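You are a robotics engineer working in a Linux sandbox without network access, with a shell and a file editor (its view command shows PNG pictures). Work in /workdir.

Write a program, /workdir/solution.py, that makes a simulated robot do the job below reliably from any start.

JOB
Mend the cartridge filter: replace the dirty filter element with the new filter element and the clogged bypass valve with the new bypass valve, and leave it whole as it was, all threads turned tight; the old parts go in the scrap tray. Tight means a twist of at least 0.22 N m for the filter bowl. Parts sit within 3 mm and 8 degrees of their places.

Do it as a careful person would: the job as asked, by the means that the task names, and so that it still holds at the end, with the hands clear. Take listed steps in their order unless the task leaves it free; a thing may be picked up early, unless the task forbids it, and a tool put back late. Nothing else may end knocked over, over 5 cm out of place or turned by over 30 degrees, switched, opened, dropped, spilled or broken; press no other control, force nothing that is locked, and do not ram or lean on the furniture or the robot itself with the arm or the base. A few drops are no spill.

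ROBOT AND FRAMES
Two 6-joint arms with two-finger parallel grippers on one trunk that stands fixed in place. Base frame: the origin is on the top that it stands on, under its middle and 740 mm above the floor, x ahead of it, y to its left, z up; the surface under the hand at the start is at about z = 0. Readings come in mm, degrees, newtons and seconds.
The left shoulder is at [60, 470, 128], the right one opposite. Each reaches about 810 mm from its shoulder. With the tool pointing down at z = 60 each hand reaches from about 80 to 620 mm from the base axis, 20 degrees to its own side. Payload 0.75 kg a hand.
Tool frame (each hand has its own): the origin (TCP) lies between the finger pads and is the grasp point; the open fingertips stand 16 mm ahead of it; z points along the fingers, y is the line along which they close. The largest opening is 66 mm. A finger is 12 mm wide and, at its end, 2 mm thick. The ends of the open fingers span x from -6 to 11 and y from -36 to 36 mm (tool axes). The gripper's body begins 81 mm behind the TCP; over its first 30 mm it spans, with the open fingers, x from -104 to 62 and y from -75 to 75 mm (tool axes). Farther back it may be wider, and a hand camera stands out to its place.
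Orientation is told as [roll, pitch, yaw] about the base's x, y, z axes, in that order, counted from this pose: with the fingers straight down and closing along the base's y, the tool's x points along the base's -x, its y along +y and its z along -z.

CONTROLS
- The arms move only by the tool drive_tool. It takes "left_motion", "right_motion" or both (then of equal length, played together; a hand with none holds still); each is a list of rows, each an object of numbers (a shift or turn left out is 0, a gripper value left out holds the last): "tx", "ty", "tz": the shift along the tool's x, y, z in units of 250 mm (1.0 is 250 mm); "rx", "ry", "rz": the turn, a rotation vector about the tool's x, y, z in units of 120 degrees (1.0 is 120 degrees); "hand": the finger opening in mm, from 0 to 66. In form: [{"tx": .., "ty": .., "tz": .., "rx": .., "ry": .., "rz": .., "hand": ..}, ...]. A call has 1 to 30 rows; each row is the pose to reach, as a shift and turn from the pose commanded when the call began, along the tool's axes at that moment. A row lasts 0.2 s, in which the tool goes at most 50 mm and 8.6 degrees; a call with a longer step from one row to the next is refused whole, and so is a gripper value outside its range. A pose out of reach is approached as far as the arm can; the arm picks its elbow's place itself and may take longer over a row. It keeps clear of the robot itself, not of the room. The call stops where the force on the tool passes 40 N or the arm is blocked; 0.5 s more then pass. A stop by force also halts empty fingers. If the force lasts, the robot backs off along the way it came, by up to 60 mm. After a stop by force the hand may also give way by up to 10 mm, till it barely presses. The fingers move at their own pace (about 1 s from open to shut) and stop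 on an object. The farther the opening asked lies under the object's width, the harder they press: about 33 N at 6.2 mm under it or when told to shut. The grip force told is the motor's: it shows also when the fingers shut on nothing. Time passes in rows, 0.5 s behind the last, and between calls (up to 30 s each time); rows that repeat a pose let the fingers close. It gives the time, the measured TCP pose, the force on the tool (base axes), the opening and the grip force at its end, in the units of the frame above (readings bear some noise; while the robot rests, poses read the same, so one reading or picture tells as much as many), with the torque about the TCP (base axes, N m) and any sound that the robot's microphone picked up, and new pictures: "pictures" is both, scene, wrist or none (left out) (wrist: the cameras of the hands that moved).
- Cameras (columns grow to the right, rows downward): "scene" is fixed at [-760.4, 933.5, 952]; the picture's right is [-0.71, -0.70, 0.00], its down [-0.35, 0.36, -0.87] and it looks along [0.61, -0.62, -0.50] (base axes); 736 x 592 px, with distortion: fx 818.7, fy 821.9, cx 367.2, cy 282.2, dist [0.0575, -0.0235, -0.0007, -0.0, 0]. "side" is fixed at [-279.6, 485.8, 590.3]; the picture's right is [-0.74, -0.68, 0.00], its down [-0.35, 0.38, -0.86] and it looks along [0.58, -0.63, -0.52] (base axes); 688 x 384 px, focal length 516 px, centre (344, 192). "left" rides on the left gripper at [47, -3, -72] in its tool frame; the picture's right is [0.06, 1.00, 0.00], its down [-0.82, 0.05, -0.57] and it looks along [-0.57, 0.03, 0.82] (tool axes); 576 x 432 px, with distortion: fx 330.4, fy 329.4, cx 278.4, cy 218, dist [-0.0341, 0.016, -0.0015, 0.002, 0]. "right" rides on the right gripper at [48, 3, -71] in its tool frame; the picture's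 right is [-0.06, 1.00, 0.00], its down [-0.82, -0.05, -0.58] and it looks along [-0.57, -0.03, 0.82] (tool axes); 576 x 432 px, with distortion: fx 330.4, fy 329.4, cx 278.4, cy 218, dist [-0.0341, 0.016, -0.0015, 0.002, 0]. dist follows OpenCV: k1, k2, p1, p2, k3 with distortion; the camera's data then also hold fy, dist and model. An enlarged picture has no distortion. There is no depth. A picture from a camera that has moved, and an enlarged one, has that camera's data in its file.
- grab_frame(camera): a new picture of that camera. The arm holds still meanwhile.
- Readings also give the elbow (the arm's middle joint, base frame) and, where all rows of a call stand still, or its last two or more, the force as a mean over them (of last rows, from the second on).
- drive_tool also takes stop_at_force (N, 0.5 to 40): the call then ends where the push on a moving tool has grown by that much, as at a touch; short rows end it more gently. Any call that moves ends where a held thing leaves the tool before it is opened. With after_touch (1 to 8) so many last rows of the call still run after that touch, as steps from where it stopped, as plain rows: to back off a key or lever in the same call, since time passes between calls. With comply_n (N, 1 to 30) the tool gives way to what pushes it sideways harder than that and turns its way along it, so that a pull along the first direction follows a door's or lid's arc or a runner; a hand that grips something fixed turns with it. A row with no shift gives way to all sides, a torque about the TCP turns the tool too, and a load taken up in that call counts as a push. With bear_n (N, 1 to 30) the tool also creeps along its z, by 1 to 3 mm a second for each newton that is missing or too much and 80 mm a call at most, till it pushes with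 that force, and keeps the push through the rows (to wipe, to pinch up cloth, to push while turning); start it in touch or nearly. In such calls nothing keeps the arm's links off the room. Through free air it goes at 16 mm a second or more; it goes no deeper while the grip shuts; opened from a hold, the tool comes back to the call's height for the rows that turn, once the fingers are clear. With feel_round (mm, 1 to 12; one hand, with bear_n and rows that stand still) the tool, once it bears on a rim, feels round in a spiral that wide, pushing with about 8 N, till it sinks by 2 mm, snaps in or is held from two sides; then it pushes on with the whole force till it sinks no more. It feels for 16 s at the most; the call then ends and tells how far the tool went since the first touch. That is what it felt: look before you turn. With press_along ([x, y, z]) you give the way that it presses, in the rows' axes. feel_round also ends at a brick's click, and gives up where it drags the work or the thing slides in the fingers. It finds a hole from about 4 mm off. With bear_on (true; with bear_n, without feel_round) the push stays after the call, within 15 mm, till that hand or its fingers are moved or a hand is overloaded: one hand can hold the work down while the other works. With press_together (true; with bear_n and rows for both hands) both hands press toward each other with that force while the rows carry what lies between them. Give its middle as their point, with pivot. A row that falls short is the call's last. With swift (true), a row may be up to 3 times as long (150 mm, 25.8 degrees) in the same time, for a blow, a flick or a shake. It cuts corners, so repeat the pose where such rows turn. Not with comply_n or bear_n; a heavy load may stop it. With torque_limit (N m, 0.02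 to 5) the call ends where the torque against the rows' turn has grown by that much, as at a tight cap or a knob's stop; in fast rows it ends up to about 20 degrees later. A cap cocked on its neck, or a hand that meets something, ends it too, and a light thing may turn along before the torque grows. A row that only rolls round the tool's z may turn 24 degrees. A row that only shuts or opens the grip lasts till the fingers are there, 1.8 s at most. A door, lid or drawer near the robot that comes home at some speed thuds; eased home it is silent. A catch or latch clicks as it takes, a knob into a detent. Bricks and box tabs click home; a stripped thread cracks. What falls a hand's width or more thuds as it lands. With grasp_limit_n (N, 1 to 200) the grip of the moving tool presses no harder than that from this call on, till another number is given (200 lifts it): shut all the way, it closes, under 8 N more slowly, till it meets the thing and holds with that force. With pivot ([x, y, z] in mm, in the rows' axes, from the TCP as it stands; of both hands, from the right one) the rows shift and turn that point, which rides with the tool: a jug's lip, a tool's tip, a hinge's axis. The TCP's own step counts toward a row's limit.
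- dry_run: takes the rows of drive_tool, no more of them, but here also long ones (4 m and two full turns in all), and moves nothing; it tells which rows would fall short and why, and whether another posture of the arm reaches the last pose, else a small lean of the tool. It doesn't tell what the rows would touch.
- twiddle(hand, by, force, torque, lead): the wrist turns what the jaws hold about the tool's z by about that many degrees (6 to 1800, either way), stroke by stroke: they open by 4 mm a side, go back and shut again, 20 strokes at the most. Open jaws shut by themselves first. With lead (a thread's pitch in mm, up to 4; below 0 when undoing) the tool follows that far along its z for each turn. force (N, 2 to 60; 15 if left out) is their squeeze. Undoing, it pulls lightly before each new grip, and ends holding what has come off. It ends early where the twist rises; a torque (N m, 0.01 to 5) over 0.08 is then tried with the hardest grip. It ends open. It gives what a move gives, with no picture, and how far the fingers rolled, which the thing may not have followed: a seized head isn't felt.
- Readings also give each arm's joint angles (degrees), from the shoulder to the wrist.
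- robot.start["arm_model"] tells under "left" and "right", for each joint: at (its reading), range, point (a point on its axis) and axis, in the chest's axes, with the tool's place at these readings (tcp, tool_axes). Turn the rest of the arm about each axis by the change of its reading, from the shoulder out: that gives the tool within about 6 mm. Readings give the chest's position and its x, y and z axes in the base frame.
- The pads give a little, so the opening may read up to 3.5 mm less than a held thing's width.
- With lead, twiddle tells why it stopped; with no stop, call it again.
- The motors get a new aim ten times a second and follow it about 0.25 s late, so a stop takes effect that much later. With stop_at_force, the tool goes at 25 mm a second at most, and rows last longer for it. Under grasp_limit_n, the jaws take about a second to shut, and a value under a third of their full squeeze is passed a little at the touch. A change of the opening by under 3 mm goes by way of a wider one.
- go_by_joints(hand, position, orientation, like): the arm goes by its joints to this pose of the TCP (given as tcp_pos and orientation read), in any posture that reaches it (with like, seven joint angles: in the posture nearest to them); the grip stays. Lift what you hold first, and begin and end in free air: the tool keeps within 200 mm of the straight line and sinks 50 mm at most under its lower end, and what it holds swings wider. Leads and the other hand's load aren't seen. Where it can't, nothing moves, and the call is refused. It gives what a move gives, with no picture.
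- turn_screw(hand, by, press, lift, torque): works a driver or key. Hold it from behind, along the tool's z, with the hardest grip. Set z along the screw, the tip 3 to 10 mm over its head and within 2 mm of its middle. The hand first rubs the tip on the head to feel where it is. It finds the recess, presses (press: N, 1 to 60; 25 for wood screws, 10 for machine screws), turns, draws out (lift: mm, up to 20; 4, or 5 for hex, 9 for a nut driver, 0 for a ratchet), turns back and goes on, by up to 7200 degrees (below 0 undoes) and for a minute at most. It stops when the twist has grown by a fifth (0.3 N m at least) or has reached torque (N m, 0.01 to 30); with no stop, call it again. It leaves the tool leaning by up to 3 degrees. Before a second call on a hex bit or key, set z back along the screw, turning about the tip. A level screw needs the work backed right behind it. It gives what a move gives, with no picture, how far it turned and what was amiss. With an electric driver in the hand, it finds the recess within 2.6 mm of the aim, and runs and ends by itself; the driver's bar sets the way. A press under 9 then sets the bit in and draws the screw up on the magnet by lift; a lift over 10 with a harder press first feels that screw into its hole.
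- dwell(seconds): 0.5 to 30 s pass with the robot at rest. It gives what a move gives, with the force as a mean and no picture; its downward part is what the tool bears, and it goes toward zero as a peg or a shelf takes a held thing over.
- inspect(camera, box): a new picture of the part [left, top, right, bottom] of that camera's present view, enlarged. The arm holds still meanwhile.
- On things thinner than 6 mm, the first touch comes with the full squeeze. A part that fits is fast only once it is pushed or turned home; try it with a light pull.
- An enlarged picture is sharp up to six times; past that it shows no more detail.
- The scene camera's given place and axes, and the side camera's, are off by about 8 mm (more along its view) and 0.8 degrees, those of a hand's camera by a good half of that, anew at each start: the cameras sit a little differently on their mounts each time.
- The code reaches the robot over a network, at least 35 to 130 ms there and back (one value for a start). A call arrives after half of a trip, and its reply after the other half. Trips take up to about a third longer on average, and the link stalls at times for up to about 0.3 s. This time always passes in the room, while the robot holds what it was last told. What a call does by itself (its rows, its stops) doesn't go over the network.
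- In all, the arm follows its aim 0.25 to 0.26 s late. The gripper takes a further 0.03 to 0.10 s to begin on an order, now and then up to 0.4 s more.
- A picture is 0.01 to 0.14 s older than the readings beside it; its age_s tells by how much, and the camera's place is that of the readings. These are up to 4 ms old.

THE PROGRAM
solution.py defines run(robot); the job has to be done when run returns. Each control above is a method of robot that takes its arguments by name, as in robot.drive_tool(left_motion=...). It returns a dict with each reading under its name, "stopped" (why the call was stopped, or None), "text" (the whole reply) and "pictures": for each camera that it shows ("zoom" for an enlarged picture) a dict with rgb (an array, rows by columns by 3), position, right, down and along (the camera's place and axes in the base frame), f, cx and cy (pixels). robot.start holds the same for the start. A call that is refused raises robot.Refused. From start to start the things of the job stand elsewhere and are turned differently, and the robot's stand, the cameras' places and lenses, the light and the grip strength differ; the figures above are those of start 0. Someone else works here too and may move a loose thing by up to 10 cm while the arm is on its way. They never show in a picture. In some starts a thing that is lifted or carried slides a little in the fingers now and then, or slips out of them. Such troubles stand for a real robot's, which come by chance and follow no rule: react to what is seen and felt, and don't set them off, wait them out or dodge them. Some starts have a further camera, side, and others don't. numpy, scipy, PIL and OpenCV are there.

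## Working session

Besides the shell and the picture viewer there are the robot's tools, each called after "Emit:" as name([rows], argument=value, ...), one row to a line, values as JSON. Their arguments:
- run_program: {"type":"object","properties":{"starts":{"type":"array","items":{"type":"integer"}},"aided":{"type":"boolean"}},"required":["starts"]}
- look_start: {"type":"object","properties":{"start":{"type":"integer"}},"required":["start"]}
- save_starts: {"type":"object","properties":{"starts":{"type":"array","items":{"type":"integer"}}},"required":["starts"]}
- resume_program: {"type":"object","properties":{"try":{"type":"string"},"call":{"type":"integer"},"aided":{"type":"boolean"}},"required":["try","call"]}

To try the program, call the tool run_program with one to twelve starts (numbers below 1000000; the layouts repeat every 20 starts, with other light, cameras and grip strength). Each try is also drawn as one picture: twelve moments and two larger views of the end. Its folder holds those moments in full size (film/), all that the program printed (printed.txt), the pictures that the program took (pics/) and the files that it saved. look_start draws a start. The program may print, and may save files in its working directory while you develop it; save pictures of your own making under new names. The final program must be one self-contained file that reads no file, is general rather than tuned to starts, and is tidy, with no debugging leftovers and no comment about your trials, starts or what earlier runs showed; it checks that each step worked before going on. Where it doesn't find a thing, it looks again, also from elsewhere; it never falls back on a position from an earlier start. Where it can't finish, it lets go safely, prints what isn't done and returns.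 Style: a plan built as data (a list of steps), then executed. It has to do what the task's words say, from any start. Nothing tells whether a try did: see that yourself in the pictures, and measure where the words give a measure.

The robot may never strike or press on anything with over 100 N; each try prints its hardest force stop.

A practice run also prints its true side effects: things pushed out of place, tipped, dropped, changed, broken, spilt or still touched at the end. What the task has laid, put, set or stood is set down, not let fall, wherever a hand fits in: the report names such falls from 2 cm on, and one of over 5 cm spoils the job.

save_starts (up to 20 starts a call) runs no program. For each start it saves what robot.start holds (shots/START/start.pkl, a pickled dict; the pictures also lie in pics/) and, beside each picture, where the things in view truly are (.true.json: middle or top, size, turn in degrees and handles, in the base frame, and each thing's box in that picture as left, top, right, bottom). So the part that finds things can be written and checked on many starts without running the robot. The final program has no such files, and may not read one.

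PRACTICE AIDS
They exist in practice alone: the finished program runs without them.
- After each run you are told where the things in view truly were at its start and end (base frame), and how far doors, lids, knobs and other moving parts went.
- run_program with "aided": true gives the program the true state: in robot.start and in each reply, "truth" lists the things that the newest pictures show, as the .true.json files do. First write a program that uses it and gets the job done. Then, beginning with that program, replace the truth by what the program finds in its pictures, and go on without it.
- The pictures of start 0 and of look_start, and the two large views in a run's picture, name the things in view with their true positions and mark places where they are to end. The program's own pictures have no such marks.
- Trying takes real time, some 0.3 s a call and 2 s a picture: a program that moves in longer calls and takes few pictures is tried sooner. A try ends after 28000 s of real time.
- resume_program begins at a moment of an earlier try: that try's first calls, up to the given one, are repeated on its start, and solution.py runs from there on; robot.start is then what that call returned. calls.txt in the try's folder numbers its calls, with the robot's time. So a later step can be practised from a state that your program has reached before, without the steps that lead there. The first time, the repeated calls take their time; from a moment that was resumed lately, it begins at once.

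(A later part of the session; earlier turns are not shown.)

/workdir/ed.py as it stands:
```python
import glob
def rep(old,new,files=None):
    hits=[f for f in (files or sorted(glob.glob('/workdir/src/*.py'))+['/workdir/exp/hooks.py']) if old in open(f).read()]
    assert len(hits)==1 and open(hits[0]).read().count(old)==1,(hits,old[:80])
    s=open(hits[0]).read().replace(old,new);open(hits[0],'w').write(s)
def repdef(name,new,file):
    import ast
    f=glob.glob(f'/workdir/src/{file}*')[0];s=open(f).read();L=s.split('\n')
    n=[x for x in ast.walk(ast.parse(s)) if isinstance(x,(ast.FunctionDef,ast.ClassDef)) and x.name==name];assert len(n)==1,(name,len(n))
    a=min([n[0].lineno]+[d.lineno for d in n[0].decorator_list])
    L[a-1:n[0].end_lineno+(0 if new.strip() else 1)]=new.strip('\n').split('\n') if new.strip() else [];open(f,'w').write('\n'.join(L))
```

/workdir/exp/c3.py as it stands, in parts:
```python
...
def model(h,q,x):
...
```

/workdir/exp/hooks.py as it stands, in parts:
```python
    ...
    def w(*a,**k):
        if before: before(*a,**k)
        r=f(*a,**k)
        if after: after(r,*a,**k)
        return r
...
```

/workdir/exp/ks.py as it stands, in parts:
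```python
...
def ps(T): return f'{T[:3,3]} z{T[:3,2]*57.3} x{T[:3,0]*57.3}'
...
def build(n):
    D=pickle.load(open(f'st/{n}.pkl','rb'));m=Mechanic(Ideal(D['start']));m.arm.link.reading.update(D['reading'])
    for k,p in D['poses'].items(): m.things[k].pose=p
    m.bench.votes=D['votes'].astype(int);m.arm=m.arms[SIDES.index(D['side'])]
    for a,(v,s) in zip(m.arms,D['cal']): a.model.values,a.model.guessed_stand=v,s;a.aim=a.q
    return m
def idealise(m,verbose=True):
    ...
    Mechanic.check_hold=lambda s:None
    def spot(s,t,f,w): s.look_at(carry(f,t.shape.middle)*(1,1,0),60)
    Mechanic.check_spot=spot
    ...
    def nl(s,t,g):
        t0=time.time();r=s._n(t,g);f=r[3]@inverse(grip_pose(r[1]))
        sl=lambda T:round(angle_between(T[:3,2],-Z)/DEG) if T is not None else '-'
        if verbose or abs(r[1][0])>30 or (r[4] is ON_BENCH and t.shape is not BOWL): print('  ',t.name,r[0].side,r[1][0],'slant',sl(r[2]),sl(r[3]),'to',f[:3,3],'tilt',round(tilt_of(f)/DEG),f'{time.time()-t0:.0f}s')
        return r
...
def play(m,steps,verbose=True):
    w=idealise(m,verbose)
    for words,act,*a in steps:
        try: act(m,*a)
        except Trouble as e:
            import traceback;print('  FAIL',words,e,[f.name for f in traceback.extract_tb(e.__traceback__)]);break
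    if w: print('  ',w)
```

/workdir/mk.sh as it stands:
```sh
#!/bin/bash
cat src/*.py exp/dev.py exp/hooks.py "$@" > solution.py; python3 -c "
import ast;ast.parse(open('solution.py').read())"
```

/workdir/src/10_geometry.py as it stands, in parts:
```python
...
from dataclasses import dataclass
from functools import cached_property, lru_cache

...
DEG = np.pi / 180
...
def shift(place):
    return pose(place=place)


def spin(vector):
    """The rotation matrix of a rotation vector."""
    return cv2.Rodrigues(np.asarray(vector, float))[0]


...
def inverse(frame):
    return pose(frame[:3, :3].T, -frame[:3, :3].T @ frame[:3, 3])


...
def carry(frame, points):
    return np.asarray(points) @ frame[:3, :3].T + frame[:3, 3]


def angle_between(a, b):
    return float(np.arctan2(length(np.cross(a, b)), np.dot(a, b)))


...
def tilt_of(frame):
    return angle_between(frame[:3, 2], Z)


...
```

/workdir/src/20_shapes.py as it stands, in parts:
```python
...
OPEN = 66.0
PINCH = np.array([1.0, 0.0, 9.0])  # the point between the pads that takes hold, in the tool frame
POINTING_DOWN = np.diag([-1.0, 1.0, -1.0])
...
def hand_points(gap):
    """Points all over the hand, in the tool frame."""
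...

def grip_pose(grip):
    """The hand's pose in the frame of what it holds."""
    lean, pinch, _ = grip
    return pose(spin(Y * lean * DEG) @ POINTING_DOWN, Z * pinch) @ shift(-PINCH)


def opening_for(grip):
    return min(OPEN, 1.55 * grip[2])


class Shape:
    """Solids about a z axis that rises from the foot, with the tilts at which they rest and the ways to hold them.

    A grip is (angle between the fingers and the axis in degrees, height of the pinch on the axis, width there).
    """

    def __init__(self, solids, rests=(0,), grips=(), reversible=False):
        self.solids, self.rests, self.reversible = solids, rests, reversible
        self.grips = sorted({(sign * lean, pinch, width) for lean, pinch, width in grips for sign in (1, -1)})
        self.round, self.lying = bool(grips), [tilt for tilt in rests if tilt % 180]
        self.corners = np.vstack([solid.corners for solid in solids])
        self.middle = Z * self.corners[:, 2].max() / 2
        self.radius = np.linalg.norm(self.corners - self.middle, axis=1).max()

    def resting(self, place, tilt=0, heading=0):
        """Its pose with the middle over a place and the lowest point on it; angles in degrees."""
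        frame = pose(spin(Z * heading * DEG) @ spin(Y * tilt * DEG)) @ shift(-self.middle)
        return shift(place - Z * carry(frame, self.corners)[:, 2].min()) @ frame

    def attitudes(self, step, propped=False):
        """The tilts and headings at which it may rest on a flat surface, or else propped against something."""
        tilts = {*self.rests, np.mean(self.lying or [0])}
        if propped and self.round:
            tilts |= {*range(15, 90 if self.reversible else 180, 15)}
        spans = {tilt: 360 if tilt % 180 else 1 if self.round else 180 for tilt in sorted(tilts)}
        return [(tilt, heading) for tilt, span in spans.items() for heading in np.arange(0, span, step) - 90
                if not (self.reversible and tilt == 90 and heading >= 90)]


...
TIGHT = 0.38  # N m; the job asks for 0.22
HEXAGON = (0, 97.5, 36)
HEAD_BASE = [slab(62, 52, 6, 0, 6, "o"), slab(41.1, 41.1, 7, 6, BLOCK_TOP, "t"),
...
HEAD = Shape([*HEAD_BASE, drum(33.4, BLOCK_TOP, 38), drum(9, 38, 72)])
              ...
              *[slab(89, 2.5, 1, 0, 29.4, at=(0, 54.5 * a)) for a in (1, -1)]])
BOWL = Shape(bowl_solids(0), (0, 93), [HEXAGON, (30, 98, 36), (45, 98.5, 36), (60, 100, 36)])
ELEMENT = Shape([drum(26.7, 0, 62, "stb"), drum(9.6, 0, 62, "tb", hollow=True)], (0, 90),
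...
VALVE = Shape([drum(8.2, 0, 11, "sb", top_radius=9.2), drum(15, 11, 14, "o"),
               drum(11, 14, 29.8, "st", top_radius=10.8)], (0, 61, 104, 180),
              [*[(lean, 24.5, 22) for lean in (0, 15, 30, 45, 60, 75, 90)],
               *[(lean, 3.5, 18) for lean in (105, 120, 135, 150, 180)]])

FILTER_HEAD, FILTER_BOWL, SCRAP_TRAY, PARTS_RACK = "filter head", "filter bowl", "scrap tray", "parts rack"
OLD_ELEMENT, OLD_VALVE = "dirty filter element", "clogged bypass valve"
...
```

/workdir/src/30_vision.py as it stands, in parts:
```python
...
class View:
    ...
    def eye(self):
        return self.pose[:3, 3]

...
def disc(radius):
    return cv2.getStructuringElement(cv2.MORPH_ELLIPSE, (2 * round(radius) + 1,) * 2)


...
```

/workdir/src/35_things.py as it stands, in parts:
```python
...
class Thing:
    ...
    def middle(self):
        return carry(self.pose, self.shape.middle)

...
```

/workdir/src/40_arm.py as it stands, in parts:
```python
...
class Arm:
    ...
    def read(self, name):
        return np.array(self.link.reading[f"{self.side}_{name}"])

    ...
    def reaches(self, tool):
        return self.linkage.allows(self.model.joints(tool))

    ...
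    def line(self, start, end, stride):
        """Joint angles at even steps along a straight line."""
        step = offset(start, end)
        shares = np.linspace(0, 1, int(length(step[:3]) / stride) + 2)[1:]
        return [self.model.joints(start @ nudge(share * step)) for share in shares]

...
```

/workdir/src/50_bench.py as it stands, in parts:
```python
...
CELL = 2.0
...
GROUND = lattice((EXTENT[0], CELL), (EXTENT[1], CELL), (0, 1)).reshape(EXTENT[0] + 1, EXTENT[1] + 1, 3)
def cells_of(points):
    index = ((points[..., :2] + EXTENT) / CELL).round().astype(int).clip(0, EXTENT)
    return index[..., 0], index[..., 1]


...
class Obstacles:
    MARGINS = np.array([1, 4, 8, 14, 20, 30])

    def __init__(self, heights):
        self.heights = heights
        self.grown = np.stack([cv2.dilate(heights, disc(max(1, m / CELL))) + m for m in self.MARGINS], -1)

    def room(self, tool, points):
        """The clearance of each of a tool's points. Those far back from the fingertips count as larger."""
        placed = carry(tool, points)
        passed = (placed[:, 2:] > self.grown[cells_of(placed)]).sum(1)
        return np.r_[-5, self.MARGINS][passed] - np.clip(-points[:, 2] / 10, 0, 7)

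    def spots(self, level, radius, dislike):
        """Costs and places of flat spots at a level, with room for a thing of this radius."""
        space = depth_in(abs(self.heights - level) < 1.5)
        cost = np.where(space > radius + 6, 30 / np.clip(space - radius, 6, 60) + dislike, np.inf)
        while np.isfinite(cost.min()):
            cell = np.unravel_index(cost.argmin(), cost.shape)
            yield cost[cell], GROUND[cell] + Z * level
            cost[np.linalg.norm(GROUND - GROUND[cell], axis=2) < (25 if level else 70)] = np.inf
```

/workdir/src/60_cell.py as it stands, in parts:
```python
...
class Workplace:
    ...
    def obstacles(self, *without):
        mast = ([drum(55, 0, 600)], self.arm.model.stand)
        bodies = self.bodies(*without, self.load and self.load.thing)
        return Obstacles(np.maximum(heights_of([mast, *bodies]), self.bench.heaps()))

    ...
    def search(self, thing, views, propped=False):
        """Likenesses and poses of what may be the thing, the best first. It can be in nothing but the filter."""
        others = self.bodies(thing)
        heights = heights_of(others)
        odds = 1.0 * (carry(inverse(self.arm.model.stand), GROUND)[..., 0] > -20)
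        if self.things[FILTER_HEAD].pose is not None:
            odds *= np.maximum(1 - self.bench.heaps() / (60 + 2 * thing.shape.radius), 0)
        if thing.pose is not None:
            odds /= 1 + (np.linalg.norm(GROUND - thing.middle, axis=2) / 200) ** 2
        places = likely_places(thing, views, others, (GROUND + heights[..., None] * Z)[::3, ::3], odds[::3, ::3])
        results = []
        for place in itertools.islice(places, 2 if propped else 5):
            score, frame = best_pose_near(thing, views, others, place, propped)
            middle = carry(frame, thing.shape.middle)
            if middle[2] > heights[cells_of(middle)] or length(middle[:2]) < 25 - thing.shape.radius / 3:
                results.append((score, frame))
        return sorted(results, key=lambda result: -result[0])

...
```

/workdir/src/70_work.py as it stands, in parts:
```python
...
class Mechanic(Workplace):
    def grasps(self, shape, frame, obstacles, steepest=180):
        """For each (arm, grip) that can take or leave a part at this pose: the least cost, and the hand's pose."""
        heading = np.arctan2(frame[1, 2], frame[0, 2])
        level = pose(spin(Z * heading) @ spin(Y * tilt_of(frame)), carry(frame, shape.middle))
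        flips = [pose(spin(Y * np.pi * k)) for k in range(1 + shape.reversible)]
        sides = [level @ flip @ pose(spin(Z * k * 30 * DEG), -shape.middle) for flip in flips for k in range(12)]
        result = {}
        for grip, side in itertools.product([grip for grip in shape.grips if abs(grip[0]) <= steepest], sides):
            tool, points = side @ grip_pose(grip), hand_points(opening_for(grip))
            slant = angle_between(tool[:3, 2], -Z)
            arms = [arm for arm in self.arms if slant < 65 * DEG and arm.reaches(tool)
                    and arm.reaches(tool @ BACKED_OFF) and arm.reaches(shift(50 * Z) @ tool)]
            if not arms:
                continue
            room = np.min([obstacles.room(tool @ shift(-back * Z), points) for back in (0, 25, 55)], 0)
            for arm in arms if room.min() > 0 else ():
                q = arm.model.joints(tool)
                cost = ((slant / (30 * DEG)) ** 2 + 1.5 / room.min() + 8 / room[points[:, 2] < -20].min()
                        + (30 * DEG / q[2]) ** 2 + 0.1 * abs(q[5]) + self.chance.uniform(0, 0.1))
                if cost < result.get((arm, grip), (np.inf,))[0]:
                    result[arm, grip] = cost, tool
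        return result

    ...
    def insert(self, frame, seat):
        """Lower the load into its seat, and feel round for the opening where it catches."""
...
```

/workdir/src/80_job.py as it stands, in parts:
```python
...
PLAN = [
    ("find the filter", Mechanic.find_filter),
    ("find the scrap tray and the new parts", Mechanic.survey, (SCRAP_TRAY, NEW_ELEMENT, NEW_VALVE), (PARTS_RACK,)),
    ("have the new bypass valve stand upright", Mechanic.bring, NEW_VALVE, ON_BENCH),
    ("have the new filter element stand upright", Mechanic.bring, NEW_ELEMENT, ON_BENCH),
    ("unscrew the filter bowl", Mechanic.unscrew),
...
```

```bash
cd /workdir && export OMP_NUM_THREADS=1 && cat > /tmp/e.py <<'EOF'
import sys,re; sys.path.insert(0,'/workdir')
from ed import *
rep('''        odds = 1.0 * (carry(inverse(self.arm.model.stand), GROUND)[..., 0] > -20)
''','''        in_front = carry(inverse(self.arm.model.stand), GROUND)[..., 0] > -20
        odds = 1.0 * (in_front & ((heights < 45) | (np.linalg.norm(GROUND, axis=2) < 30)))
''')
repdef('opening_for','','20')
repdef('grip_pose','''
class Grip(NamedTuple):
    """A way to hold a part."""
    lean: float  # degrees between the fingers and its axis
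    height: float  # of the pinch on its axis
    width: float
    twist: float = 0  # 0 with the fingers on its sides, 90 with them on its ends

    @property
    def pose(self):
        """The hand's pose in the part's frame."""
        turn = spin(Y * self.lean * DEG) @ POINTING_DOWN @ spin(Z * self.twist * DEG)
        return pose(turn, Z * self.height) @ shift(-PINCH)

    @property
    def opening(self):
        return min(OPEN, 1.55 * self.width)
''','20')
rep('''    """Solids about a z axis that rises from the foot, with the tilts at which they rest and the ways to hold them.

    A grip is (angle between the fingers and the axis in degrees, height of the pinch on the axis, width there).
    """
''','''    """Solids about a z axis that rises from the foot, with the tilts at which they rest and the ways to hold them."""
''')
rep("sorted({(sign * lean, pinch, width) for lean, pinch, width in grips for sign in (1, -1)})","sorted({Grip(sign * lean, *rest) for lean, *rest in grips for sign in (1, -1)})")
rep("HEXAGON = (0, 97.5, 36)","HEXAGON = Grip(0, 97.5, 36)")
rep("for lean in (105, 120, 135, 150, 180)]])","for lean in (105, 120, 135, 150, 180)], (90, 15, 30, 90)])")
f='/workdir/src/70_work.py';s=open(f).read()
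s=re.sub(r'grip_pose\(([\w.]+)\)',r'\1.pose',s);s=re.sub(r'opening_for\(([\w.]+)\)',r'\1.opening',s)
s=s.replace('grip[0]','grip.lean').replace('grip[2]','grip.width');open(f,'w').write(s)
f='/workdir/src/20_shapes.py';s=open(f).read().replace('\n\n\n\nclass','\n\n\nclass');open(f,'w').write(s)
EOF
python3 /tmp/e.py; sed -i 's/grip_pose(r\[1\])/r[1].pose/; s/def spot(s,t,f,w)/def spot(s,t,f)/' exp/ks.py; sed -n 34,62p src/20_shapes.py; cat > exp/x9.py <<'EOF'
exec(open('exp/ks.py').read())
m=build(127);m.things[FILTER_HEAD].shape=HEAD
print(ps(m.things[OLD_VALVE].pose))
play(m,PLAN[6:7],True)
EOF
python3 exp/x9.py; tail -5 exp/ks.py
```

```text
    wrist = lattice((46, 23), (46, 23), (50, 25)) + (0, 0, -190)
    return np.vstack([*fingers, *knuckles, camera, rail, box, wrist])


class Grip(NamedTuple):
    """A way to hold a part."""
    lean: float  # degrees between the fingers and its axis
    height: float  # of the pinch on its axis
    width: float
    twist: float = 0  # 0 with the fingers on its sides, 90 with them on its ends

    @property
    def pose(self):
        """The hand's pose in the part's frame."""
        turn = spin(Y * self.lean * DEG) @ POINTING_DOWN @ spin(Z * self.twist * DEG)
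        return pose(turn, Z * self.height) @ shift(-PINCH)

    @property
    def opening(self):
        return min(OPEN, 1.55 * self.width)


class Shape:
    """Solids about a z axis that rises from the foot, with the tilts at which they rest and the ways to hold them."""

    def __init__(self, solids, rests=(0,), grips=(), reversible=False):
        self.solids, self.rests, self.reversible = solids, rests, reversible
        self.grips = sorted({Grip(sign * lean, *rest) for lean, *rest in grips for sign in (1, -1)})
        self.round, self.lying = bool(grips), [tilt for tilt in rests if tilt % 180]
    for words,act,*a in steps:
        try: act(m,*a)
        except Trouble as e:
            import traceback;print('  FAIL',words,e,[f.name for f in traceback.extract_tb(e.__traceback__)]);break
    if w: print('  ',w)Traceback (most recent call last):
  File "/workdir/exp/x9.py", line 1, in <module>
    exec(open('exp/ks.py').read())
    ~~~~^^^^^^^^^^^^^^^^^^^^^^^^^^
  File "<string>", line 3, in <module>
  File "sol", line 227, in <module>
NameError: name 'NamedTuple' is not defined
```

```bash
cd /workdir && export OMP_NUM_THREADS=1 && sed -i 's/^from functools import cached_property, lru_cache/&\nfrom typing import NamedTuple/' src/10_geometry.py && python3 exp/x9.py
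```

```text
[31. 69. 18.] z[ 54.  16. -13.] x[-12.  -3. -56.]
  FAIL put the clogged bypass valve in the scrap tray no hand can take the clogged bypass valve from where it is to where it has to go ['play', 'bring', 'nl', 'next_leg']
```

```bash
cd /workdir && export OMP_NUM_THREADS=1 && cat > exp/x10.py <<'EOF'
# which share of plausible resting poses near the filter can be grasped at all
exec(open('exp/ks.py').read())
m=build(127);m.things[FILTER_HEAD].shape=HEAD
for name in sys.argv[1:]:
  th=m.things[globals()[name]];shape=th.shape;ob=m.obstacles(th);rng=np.random.default_rng(0)
  if shape is VALVE:
    print('case',{(a.side,tuple(g)):round(c,1) for (a,g),(c,t) in m.grasps(shape,th.pose,ob).items()})
    i,j=cells_of(th.middle);print(ob.heights[i-16:i+17:2,j-12:j+13:2][::-1,::-1])
  im=cv2.cvtColor(np.sqrt(ob.heights.clip(0,250)*260).astype(np.uint8),cv2.COLOR_GRAY2BGR);im=cv2.resize(im,None,fx=3,fy=3);ok=[]
  while len(ok)<150:
    P=np.r_[rng.normal(0,90,2),0];P[2]=ob.heights[cells_of(P)]
    if P[2]>17: continue
    f=shape.resting(P,rng.choice(shape.rests),rng.uniform(0,360));c=carry(f,shape.corners)
    if (c[:,2]<ob.heights[cells_of(c)]-.5).any(): continue
    ok.append(bool(m.grasps(shape,f,ob)));i,j=cells_of(P);d=f[:2,2]*shape.middle[2]*1.5
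    cv2.line(im,(int(3*j-d[1]),int(3*i-d[0])),(int(3*j+d[1]),int(3*i+d[0])),(0,200,0) if ok[-1] else (0,0,255),4)
  print(name,np.mean(ok));cv2.imwrite(f'v/{name}.png',im[720-330:720+270,1080-400:1080+400][::-1,::-1])
EOF
(python3 exp/x10.py OLD_VALVE & python3 exp/x10.py OLD_ELEMENT FILTER_BOWL; wait)
```

```text
case {}
[[ 4.  4. 29.  0.  0.  0.  0.  0.  0.  0.  0.  0.  0.]
 [ 4.  4. 29.  0.  0.  0.  0.  0.  0.  0.  0.  0.  0.]
 [ 4.  4. 29.  0.  0.  0.  0.  0.  0.  0.  0.  0.  0.]
 [ 4.  4. 29.  0.  0.  0.  0.  0.  0.  0.  0.  0.  0.]
 [ 4.  4. 29.  0.  0.  0.  0.  0.  0.  0.  0.  0.  6.]
 [ 4.  4. 29.  0.  0.  0.  0.  0.  0.  0.  0.  0.  7.]
 [ 4.  4. 29.  0.  0.  0.  0.  0.  0.  0.  0.  0.  7.]
 [ 4.  4. 29.  0.  0.  0.  0.  0.  0.  0.  0.  0.  6.]
 [ 4.  4. 29.  0.  0.  0.  0.  0.  0.  0.  0.  0.  6.]
 [ 4.  4. 29.  0.  0.  0.  0.  0.  0.  0.  0.  0.  6.]
 [ 4.  4. 29.  0.  0.  0.  0.  0.  0.  0.  0.  0.  6.]
 [ 4.  4. 29.  0.  0.  0.  0.  0.  0.  0.  0.  0.  6.]
 [ 4.  4. 29.  0.  0.  0.  0.  0.  0.  0.  0.  0.  6.]
 [ 4.  4. 29.  0.  0.  0.  0.  0.  0.  0.  0.  0.  6.]
 [ 4.  4. 29.  0.  0.  0.  0.  0.  0.  0.  0.  0.  6.]
 [ 4.  4. 29.  0.  0.  0.  0.  0.  0.  0.  0.  0.  6.]
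 [ 4.  4. 29.  0.  0.  0.  0.  0.  0.  0.  0.  0.  6.]]
OLD_VALVE 0.9533333333333334
OLD_ELEMENT 0.9933333333333333
FILTER_BOWL 0.7933333333333333
```

View /workdir/v/OLD_VALVE.png

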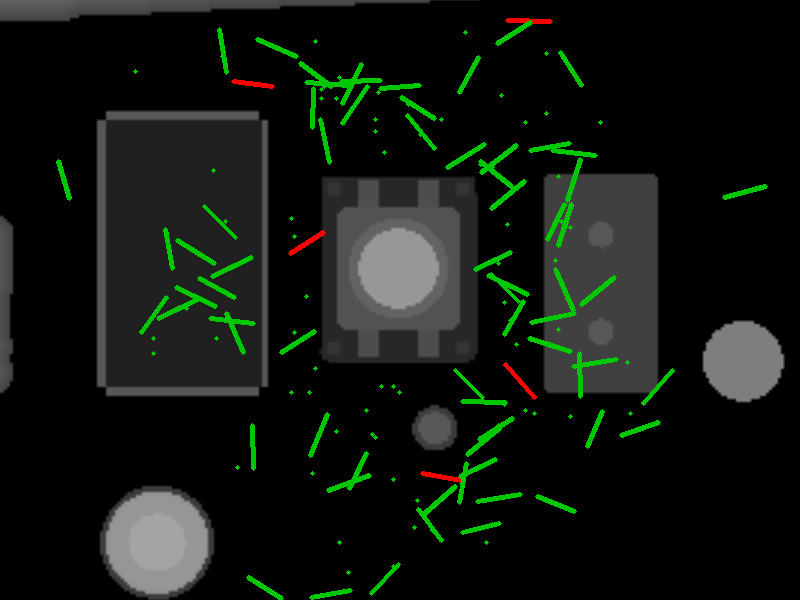

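```bash
cd /workdir && export OMP_NUM_THREADS=1 && cat > exp/x11.py <<'EOF'
exec(open('exp/ks.py').read())
m=build(127);m.things[FILTER_HEAD].shape=HEAD
th=m.things[OLD_VALVE];shape=th.shape;ob=m.obstacles(th);frame=th.pose
heading = np.arctan2(frame[1, 2], frame[0, 2])
level = pose(spin(Z * heading) @ spin(Y * tilt_of(frame)), carry(frame, shape.middle))
for extra in(None,7):
  R=[]
  for g in shape.grips+[Grip(s*90,15,30,t) for s in(1,-1) for t in(-90,)]:
    for k in range(0,360,10):
        tool=level@pose(spin(Z*k*DEG),-shape.middle)@g.pose;P=hand_points(g.opening if extra is None else g.width+extra)
        if angle_between(tool[:3,2],-Z)>65*DEG or not any(a.reaches(tool) for a in m.arms): continue
        room=np.min([ob.room(tool@shift(-b*Z),P) for b in(0,25,55)],0)
        R.append(((room<=0).sum(),tuple(g),k,(tool[:3,2]*57).round().tolist(),P[room<=0][:3].round().tolist()))
  for r in sorted(R)[:6]: print(extra,r)
EOF
python3 exp/x11.py
```

```text
None (np.int64(5), (90, 24.5, 22, 0), 190, [-15.0, 6.0, -55.0], [[-2.0, -17.0, 15.0], [-3.0, -17.0, 11.0], [-5.0, -18.0, 7.0]])
None (np.int64(7), (-90, 15, 30, 90), 340, [-6.0, -22.0, -52.0], [[9.0, 24.0, 11.0], [9.0, 27.0, 11.0], [10.0, 24.0, 7.0]])
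None (np.int64(7), (-90, 24.5, 22, 0), 10, [-15.0, 6.0, -55.0], [[9.0, 17.0, 15.0], [9.0, 19.0, 15.0], [9.0, 17.0, 11.0]])
None (np.int64(7), (75, 24.5, 22, 0), 190, [-28.0, 2.0, -50.0], [[9.0, 19.0, 15.0], [-2.0, -19.0, 15.0], [-2.0, -17.0, 15.0]])
None (np.int64(7), (90, 15, 30, -90), 160, [-6.0, -22.0, -52.0], [[9.0, 24.0, 11.0], [9.0, 27.0, 11.0], [10.0, 24.0, 7.0]])
None (np.int64(7), (90, 24.5, 22, 0), 180, [-12.0, -4.0, -56.0], [[-2.0, -19.0, 15.0], [-2.0, -17.0, 15.0], [-3.0, -17.0, 11.0]])
7 (np.int64(8), (-105, 3.5, 18, 0), 0, [2.0, 1.0, -57.0], [[-3.0, 16.0, 11.0], [-5.0, 18.0, 7.0], [-6.0, 19.0, 3.0]])
7 (np.int64(9), (-90, 15, 30, -90), 330, [-2.0, -30.0, -48.0], [[-2.0, -21.0, 15.0], [-2.0, -19.0, 15.0], [-6.0, -25.0, 3.0]])
7 (np.int64(9), (-90, 15, 30, 90), 340, [-6.0, -22.0, -52.0], [[9.0, 19.0, 15.0], [9.0, 21.0, 15.0], [9.0, 22.0, 11.0]])
7 (np.int64(9), (90, 15, 30, -90), 160, [-6.0, -22.0, -52.0], [[9.0, 19.0, 15.0], [9.0, 21.0, 15.0], [9.0, 22.0, 11.0]])
7 (np.int64(9), (90, 15, 30, 90), 150, [-2.0, -30.0, -48.0], [[-2.0, -21.0, 15.0], [-2.0, -19.0, 15.0], [-6.0, -25.0, 3.0]])
7 (np.int64(10), (-105, 3.5, 18, 0), 350, [5.0, -8.0, -56.0], [[-3.0, 16.0, 11.0], [-5.0, 18.0, 7.0], [-6.0, 14.0, 3.0]])
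```

```bash
cd /workdir && export OMP_NUM_THREADS=1 && cat > /tmp/e.py <<'EOF'
import sys,re; sys.path.insert(0,'/workdir')
from ed import *
rep('''    MARGINS = np.array([1, 4, 8, 14, 20, 30])

    def __init__(self, heights):
        self.heights = heights
        self.grown = np.stack([cv2.dilate(heights, disc(max(1, m / CELL))) + m for m in self.MARGINS], -1)
''','''    MARGINS = (1, 4, 8, 14, 20, 30)
    BLOCKED, BRUSHING = -5, 0.05

    def __init__(self, heights):
        self.heights = heights
        grown = [cv2.dilate(heights, disc(max(1, margin / CELL))) + margin for margin in self.MARGINS]
        self.shells = np.stack([cv2.erode(heights, disc(1)) - 1, *grown], -1)
''')
rep("self.grown[cells_of(placed)]","self.shells[cells_of(placed)]")
rep("np.r_[-5, self.MARGINS][passed]","np.r_[self.BLOCKED, self.BRUSHING, self.MARGINS][passed]")
rep('''        sides = [level @ flip @ pose(spin(Z * k * 30 * DEG), -shape.middle) for flip in flips for k in range(12)]
''','''        turns = np.arange(0, 360, 30 if abs(frame[2, 2]) > 0.99 else 15) * DEG
        sides = [level @ flip @ pose(spin(Z * turn), -shape.middle) for flip in flips for turn in turns]
''')
EOF
python3 /tmp/e.py; sed -i 's/    i,j=cells_of(th.middle);print.*//' exp/x10.py; (python3 exp/x10.py OLD_VALVE & python3 exp/x10.py FILTER_BOWL; wait); python3 exp/x9.py
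```

```text
FILTER_BOWL 0.8733333333333333
case {}
OLD_VALVE 0.98
[31. 69. 18.] z[ 54.  16. -13.] x[-12.  -3. -56.]
  FAIL put the clogged bypass valve in the scrap tray no hand can take the clogged bypass valve from where it is to where it has to go ['play', 'bring', 'nl', 'next_leg']
```

View /workdir/v/FILTER_BOWL.png

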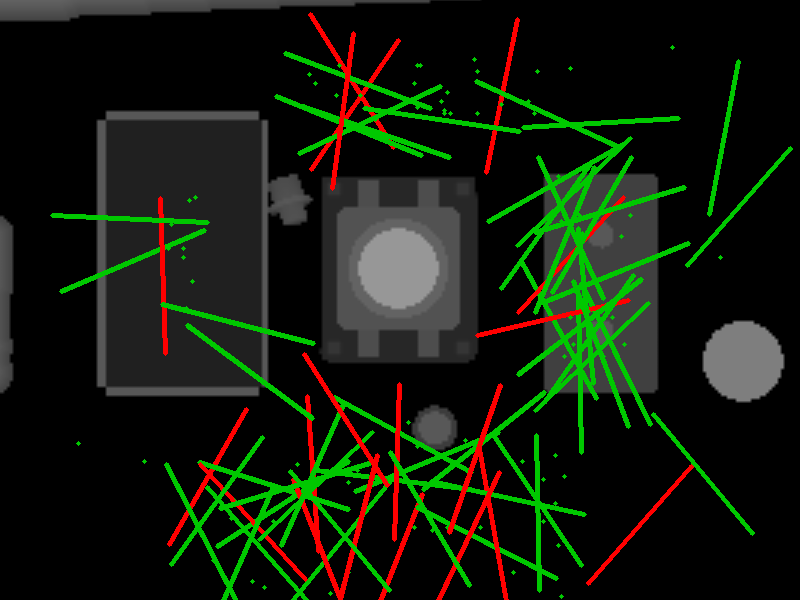

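```bash
cd /workdir && export OMP_NUM_THREADS=1 && cat > /tmp/e.py <<'EOF'
import sys,re; sys.path.insert(0,'/workdir')
from ed import *
rep("    twist: float = 0  # 0 with the fingers on its sides, 90 with them on its ends\n","    endwise: bool = False  # the fingertips lie on its ends instead of its sides\n")
rep('''        turn = spin(Y * self.lean * DEG) @ POINTING_DOWN @ spin(Z * self.twist * DEG)
        return pose(turn, Z * self.height) @ shift(-PINCH)
''','''        twist = pose(spin(Z * 90 * DEG), -4 * Z) if self.endwise else np.eye(4)
        return pose(spin(Y * self.lean * DEG) @ POINTING_DOWN, Z * self.height) @ twist @ shift(-PINCH)
''')
rep("(90, 15, 30, 90)])","(90, 15, 30, True)])")
rep("(60, 100, 36)])","(60, 100, 36), (75, 100, 36)])")
EOF
python3 /tmp/e.py; (python3 exp/x10.py OLD_VALVE & python3 exp/x10.py FILTER_BOWL; wait); python3 exp/x9.py; cat > exp/x12.py <<'EOF'
exec(open('exp/ks.py').read())
for n in sys.argv[1:]:
    print(n);m=build(n);play(m,PLAN[2:11],True)
EOF
(python3 exp/x12.py 11 > /tmp/a & python3 exp/x12.py 4 > /tmp/b; wait; cat /tmp/a /tmp/b)
```

```text
FILTER_BOWL 0.9333333333333333
case {('left', (-90, 15, 30, True)): np.float64(32.4)}
OLD_VALVE 0.98
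[31. 69. 18.] z[ 54.  16. -13.] x[-12.  -3. -56.]
   clogged bypass valve left -90 slant 20 33 to [-252. -140.   18.] tilt 104 19s
   clogged bypass valve right -75 slant 29 20 to [ 133. -127.    8.] tilt 61 20s
   clogged bypass valve left 30 slant 31 30 to [ 58. 154.   4.] tilt 0 2s
11
   new bypass valve right -105 slant 25 1 to [-152.  -78.   18.] tilt 104 23s
   new bypass valve right -90 slant 14 29 to [-160. -147.    8.] tilt 61 22s
   new bypass valve right -30 slant 31 30 to [-136.    8.    0.] tilt 0 2s
   filter bowl right 0 slant - 0 to [-176. -190.    0.] tilt 0 1s
   clogged bypass valve left -15 slant 15 15 to [ 58. 156.   4.] tilt 0 2s
   dirty filter element left -15 slant 15 15 to [-28. 146.   4.] tilt 0 1s
   new filter element right 0 slant 4 0 to [ 0.  0. 26.] tilt 0 0s
   new bypass valve right 0 slant 0 0 to [ 0.  0. 77.] tilt 0 0s
   filter bowl right 0 slant 0 0 to [ 0.  0. 34.] tilt 0 0s
4
   new filter element left 90 slant 15 0 to [-143.  172.   27.] tilt 90 8s
   new filter element left 45 slant 47 45 to [-236.  100.    0.] tilt 0 2s
   filter bowl left 0 slant - 0 to [-158.  198.    0.] tilt 0 1s
   clogged bypass valve left 0 slant 0 0 to [ 60. 156.   4.] tilt 0 2s
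   dirty filter element left 0 slant 0 0 to [-28. 144.   4.] tilt 0 1s
   new filter element left -15 slant 15 15 to [ 0. -0. 26.] tilt 0 0s
   new bypass valve right 0 slant 0 0 to [ 0.  0. 77.] tilt 0 0s
   filter bowl left 0 slant 0 0 to [ 0.  0. 34.] tilt 0 0s
```

```bash
cd /workdir && grep -a " leg new bypass" runs/019_start71/dbg.txt | cut -c1-150; ./mk.sh
```

```text
[57] leg new bypass valve right -105 [ -9.9 -77.5  22. ] z[ 1.2 24. ] -> [-152.   -74.2   26.1] z[0. 1.] Surface 0
[83] leg new bypass valve right -75 [-152.3  -48.5   19.4] z[  0.7 -27. ] -> [-152.   -56.8   28.6] z[ 0.  13.9] Surface 0
[108] leg new bypass valve right -30 [-152.2  -49.2   26.8] z[ -0.1 -27.6] -> [-137.8    4.9   32.8] z[14.3 24.8] Surface 0
[317] leg new bypass valve right 0 [-134.2   12.4   33.5] z[ 0. -0.] -> [  0.5   0.9 110.5] z[0. 0.] Seat 77
```

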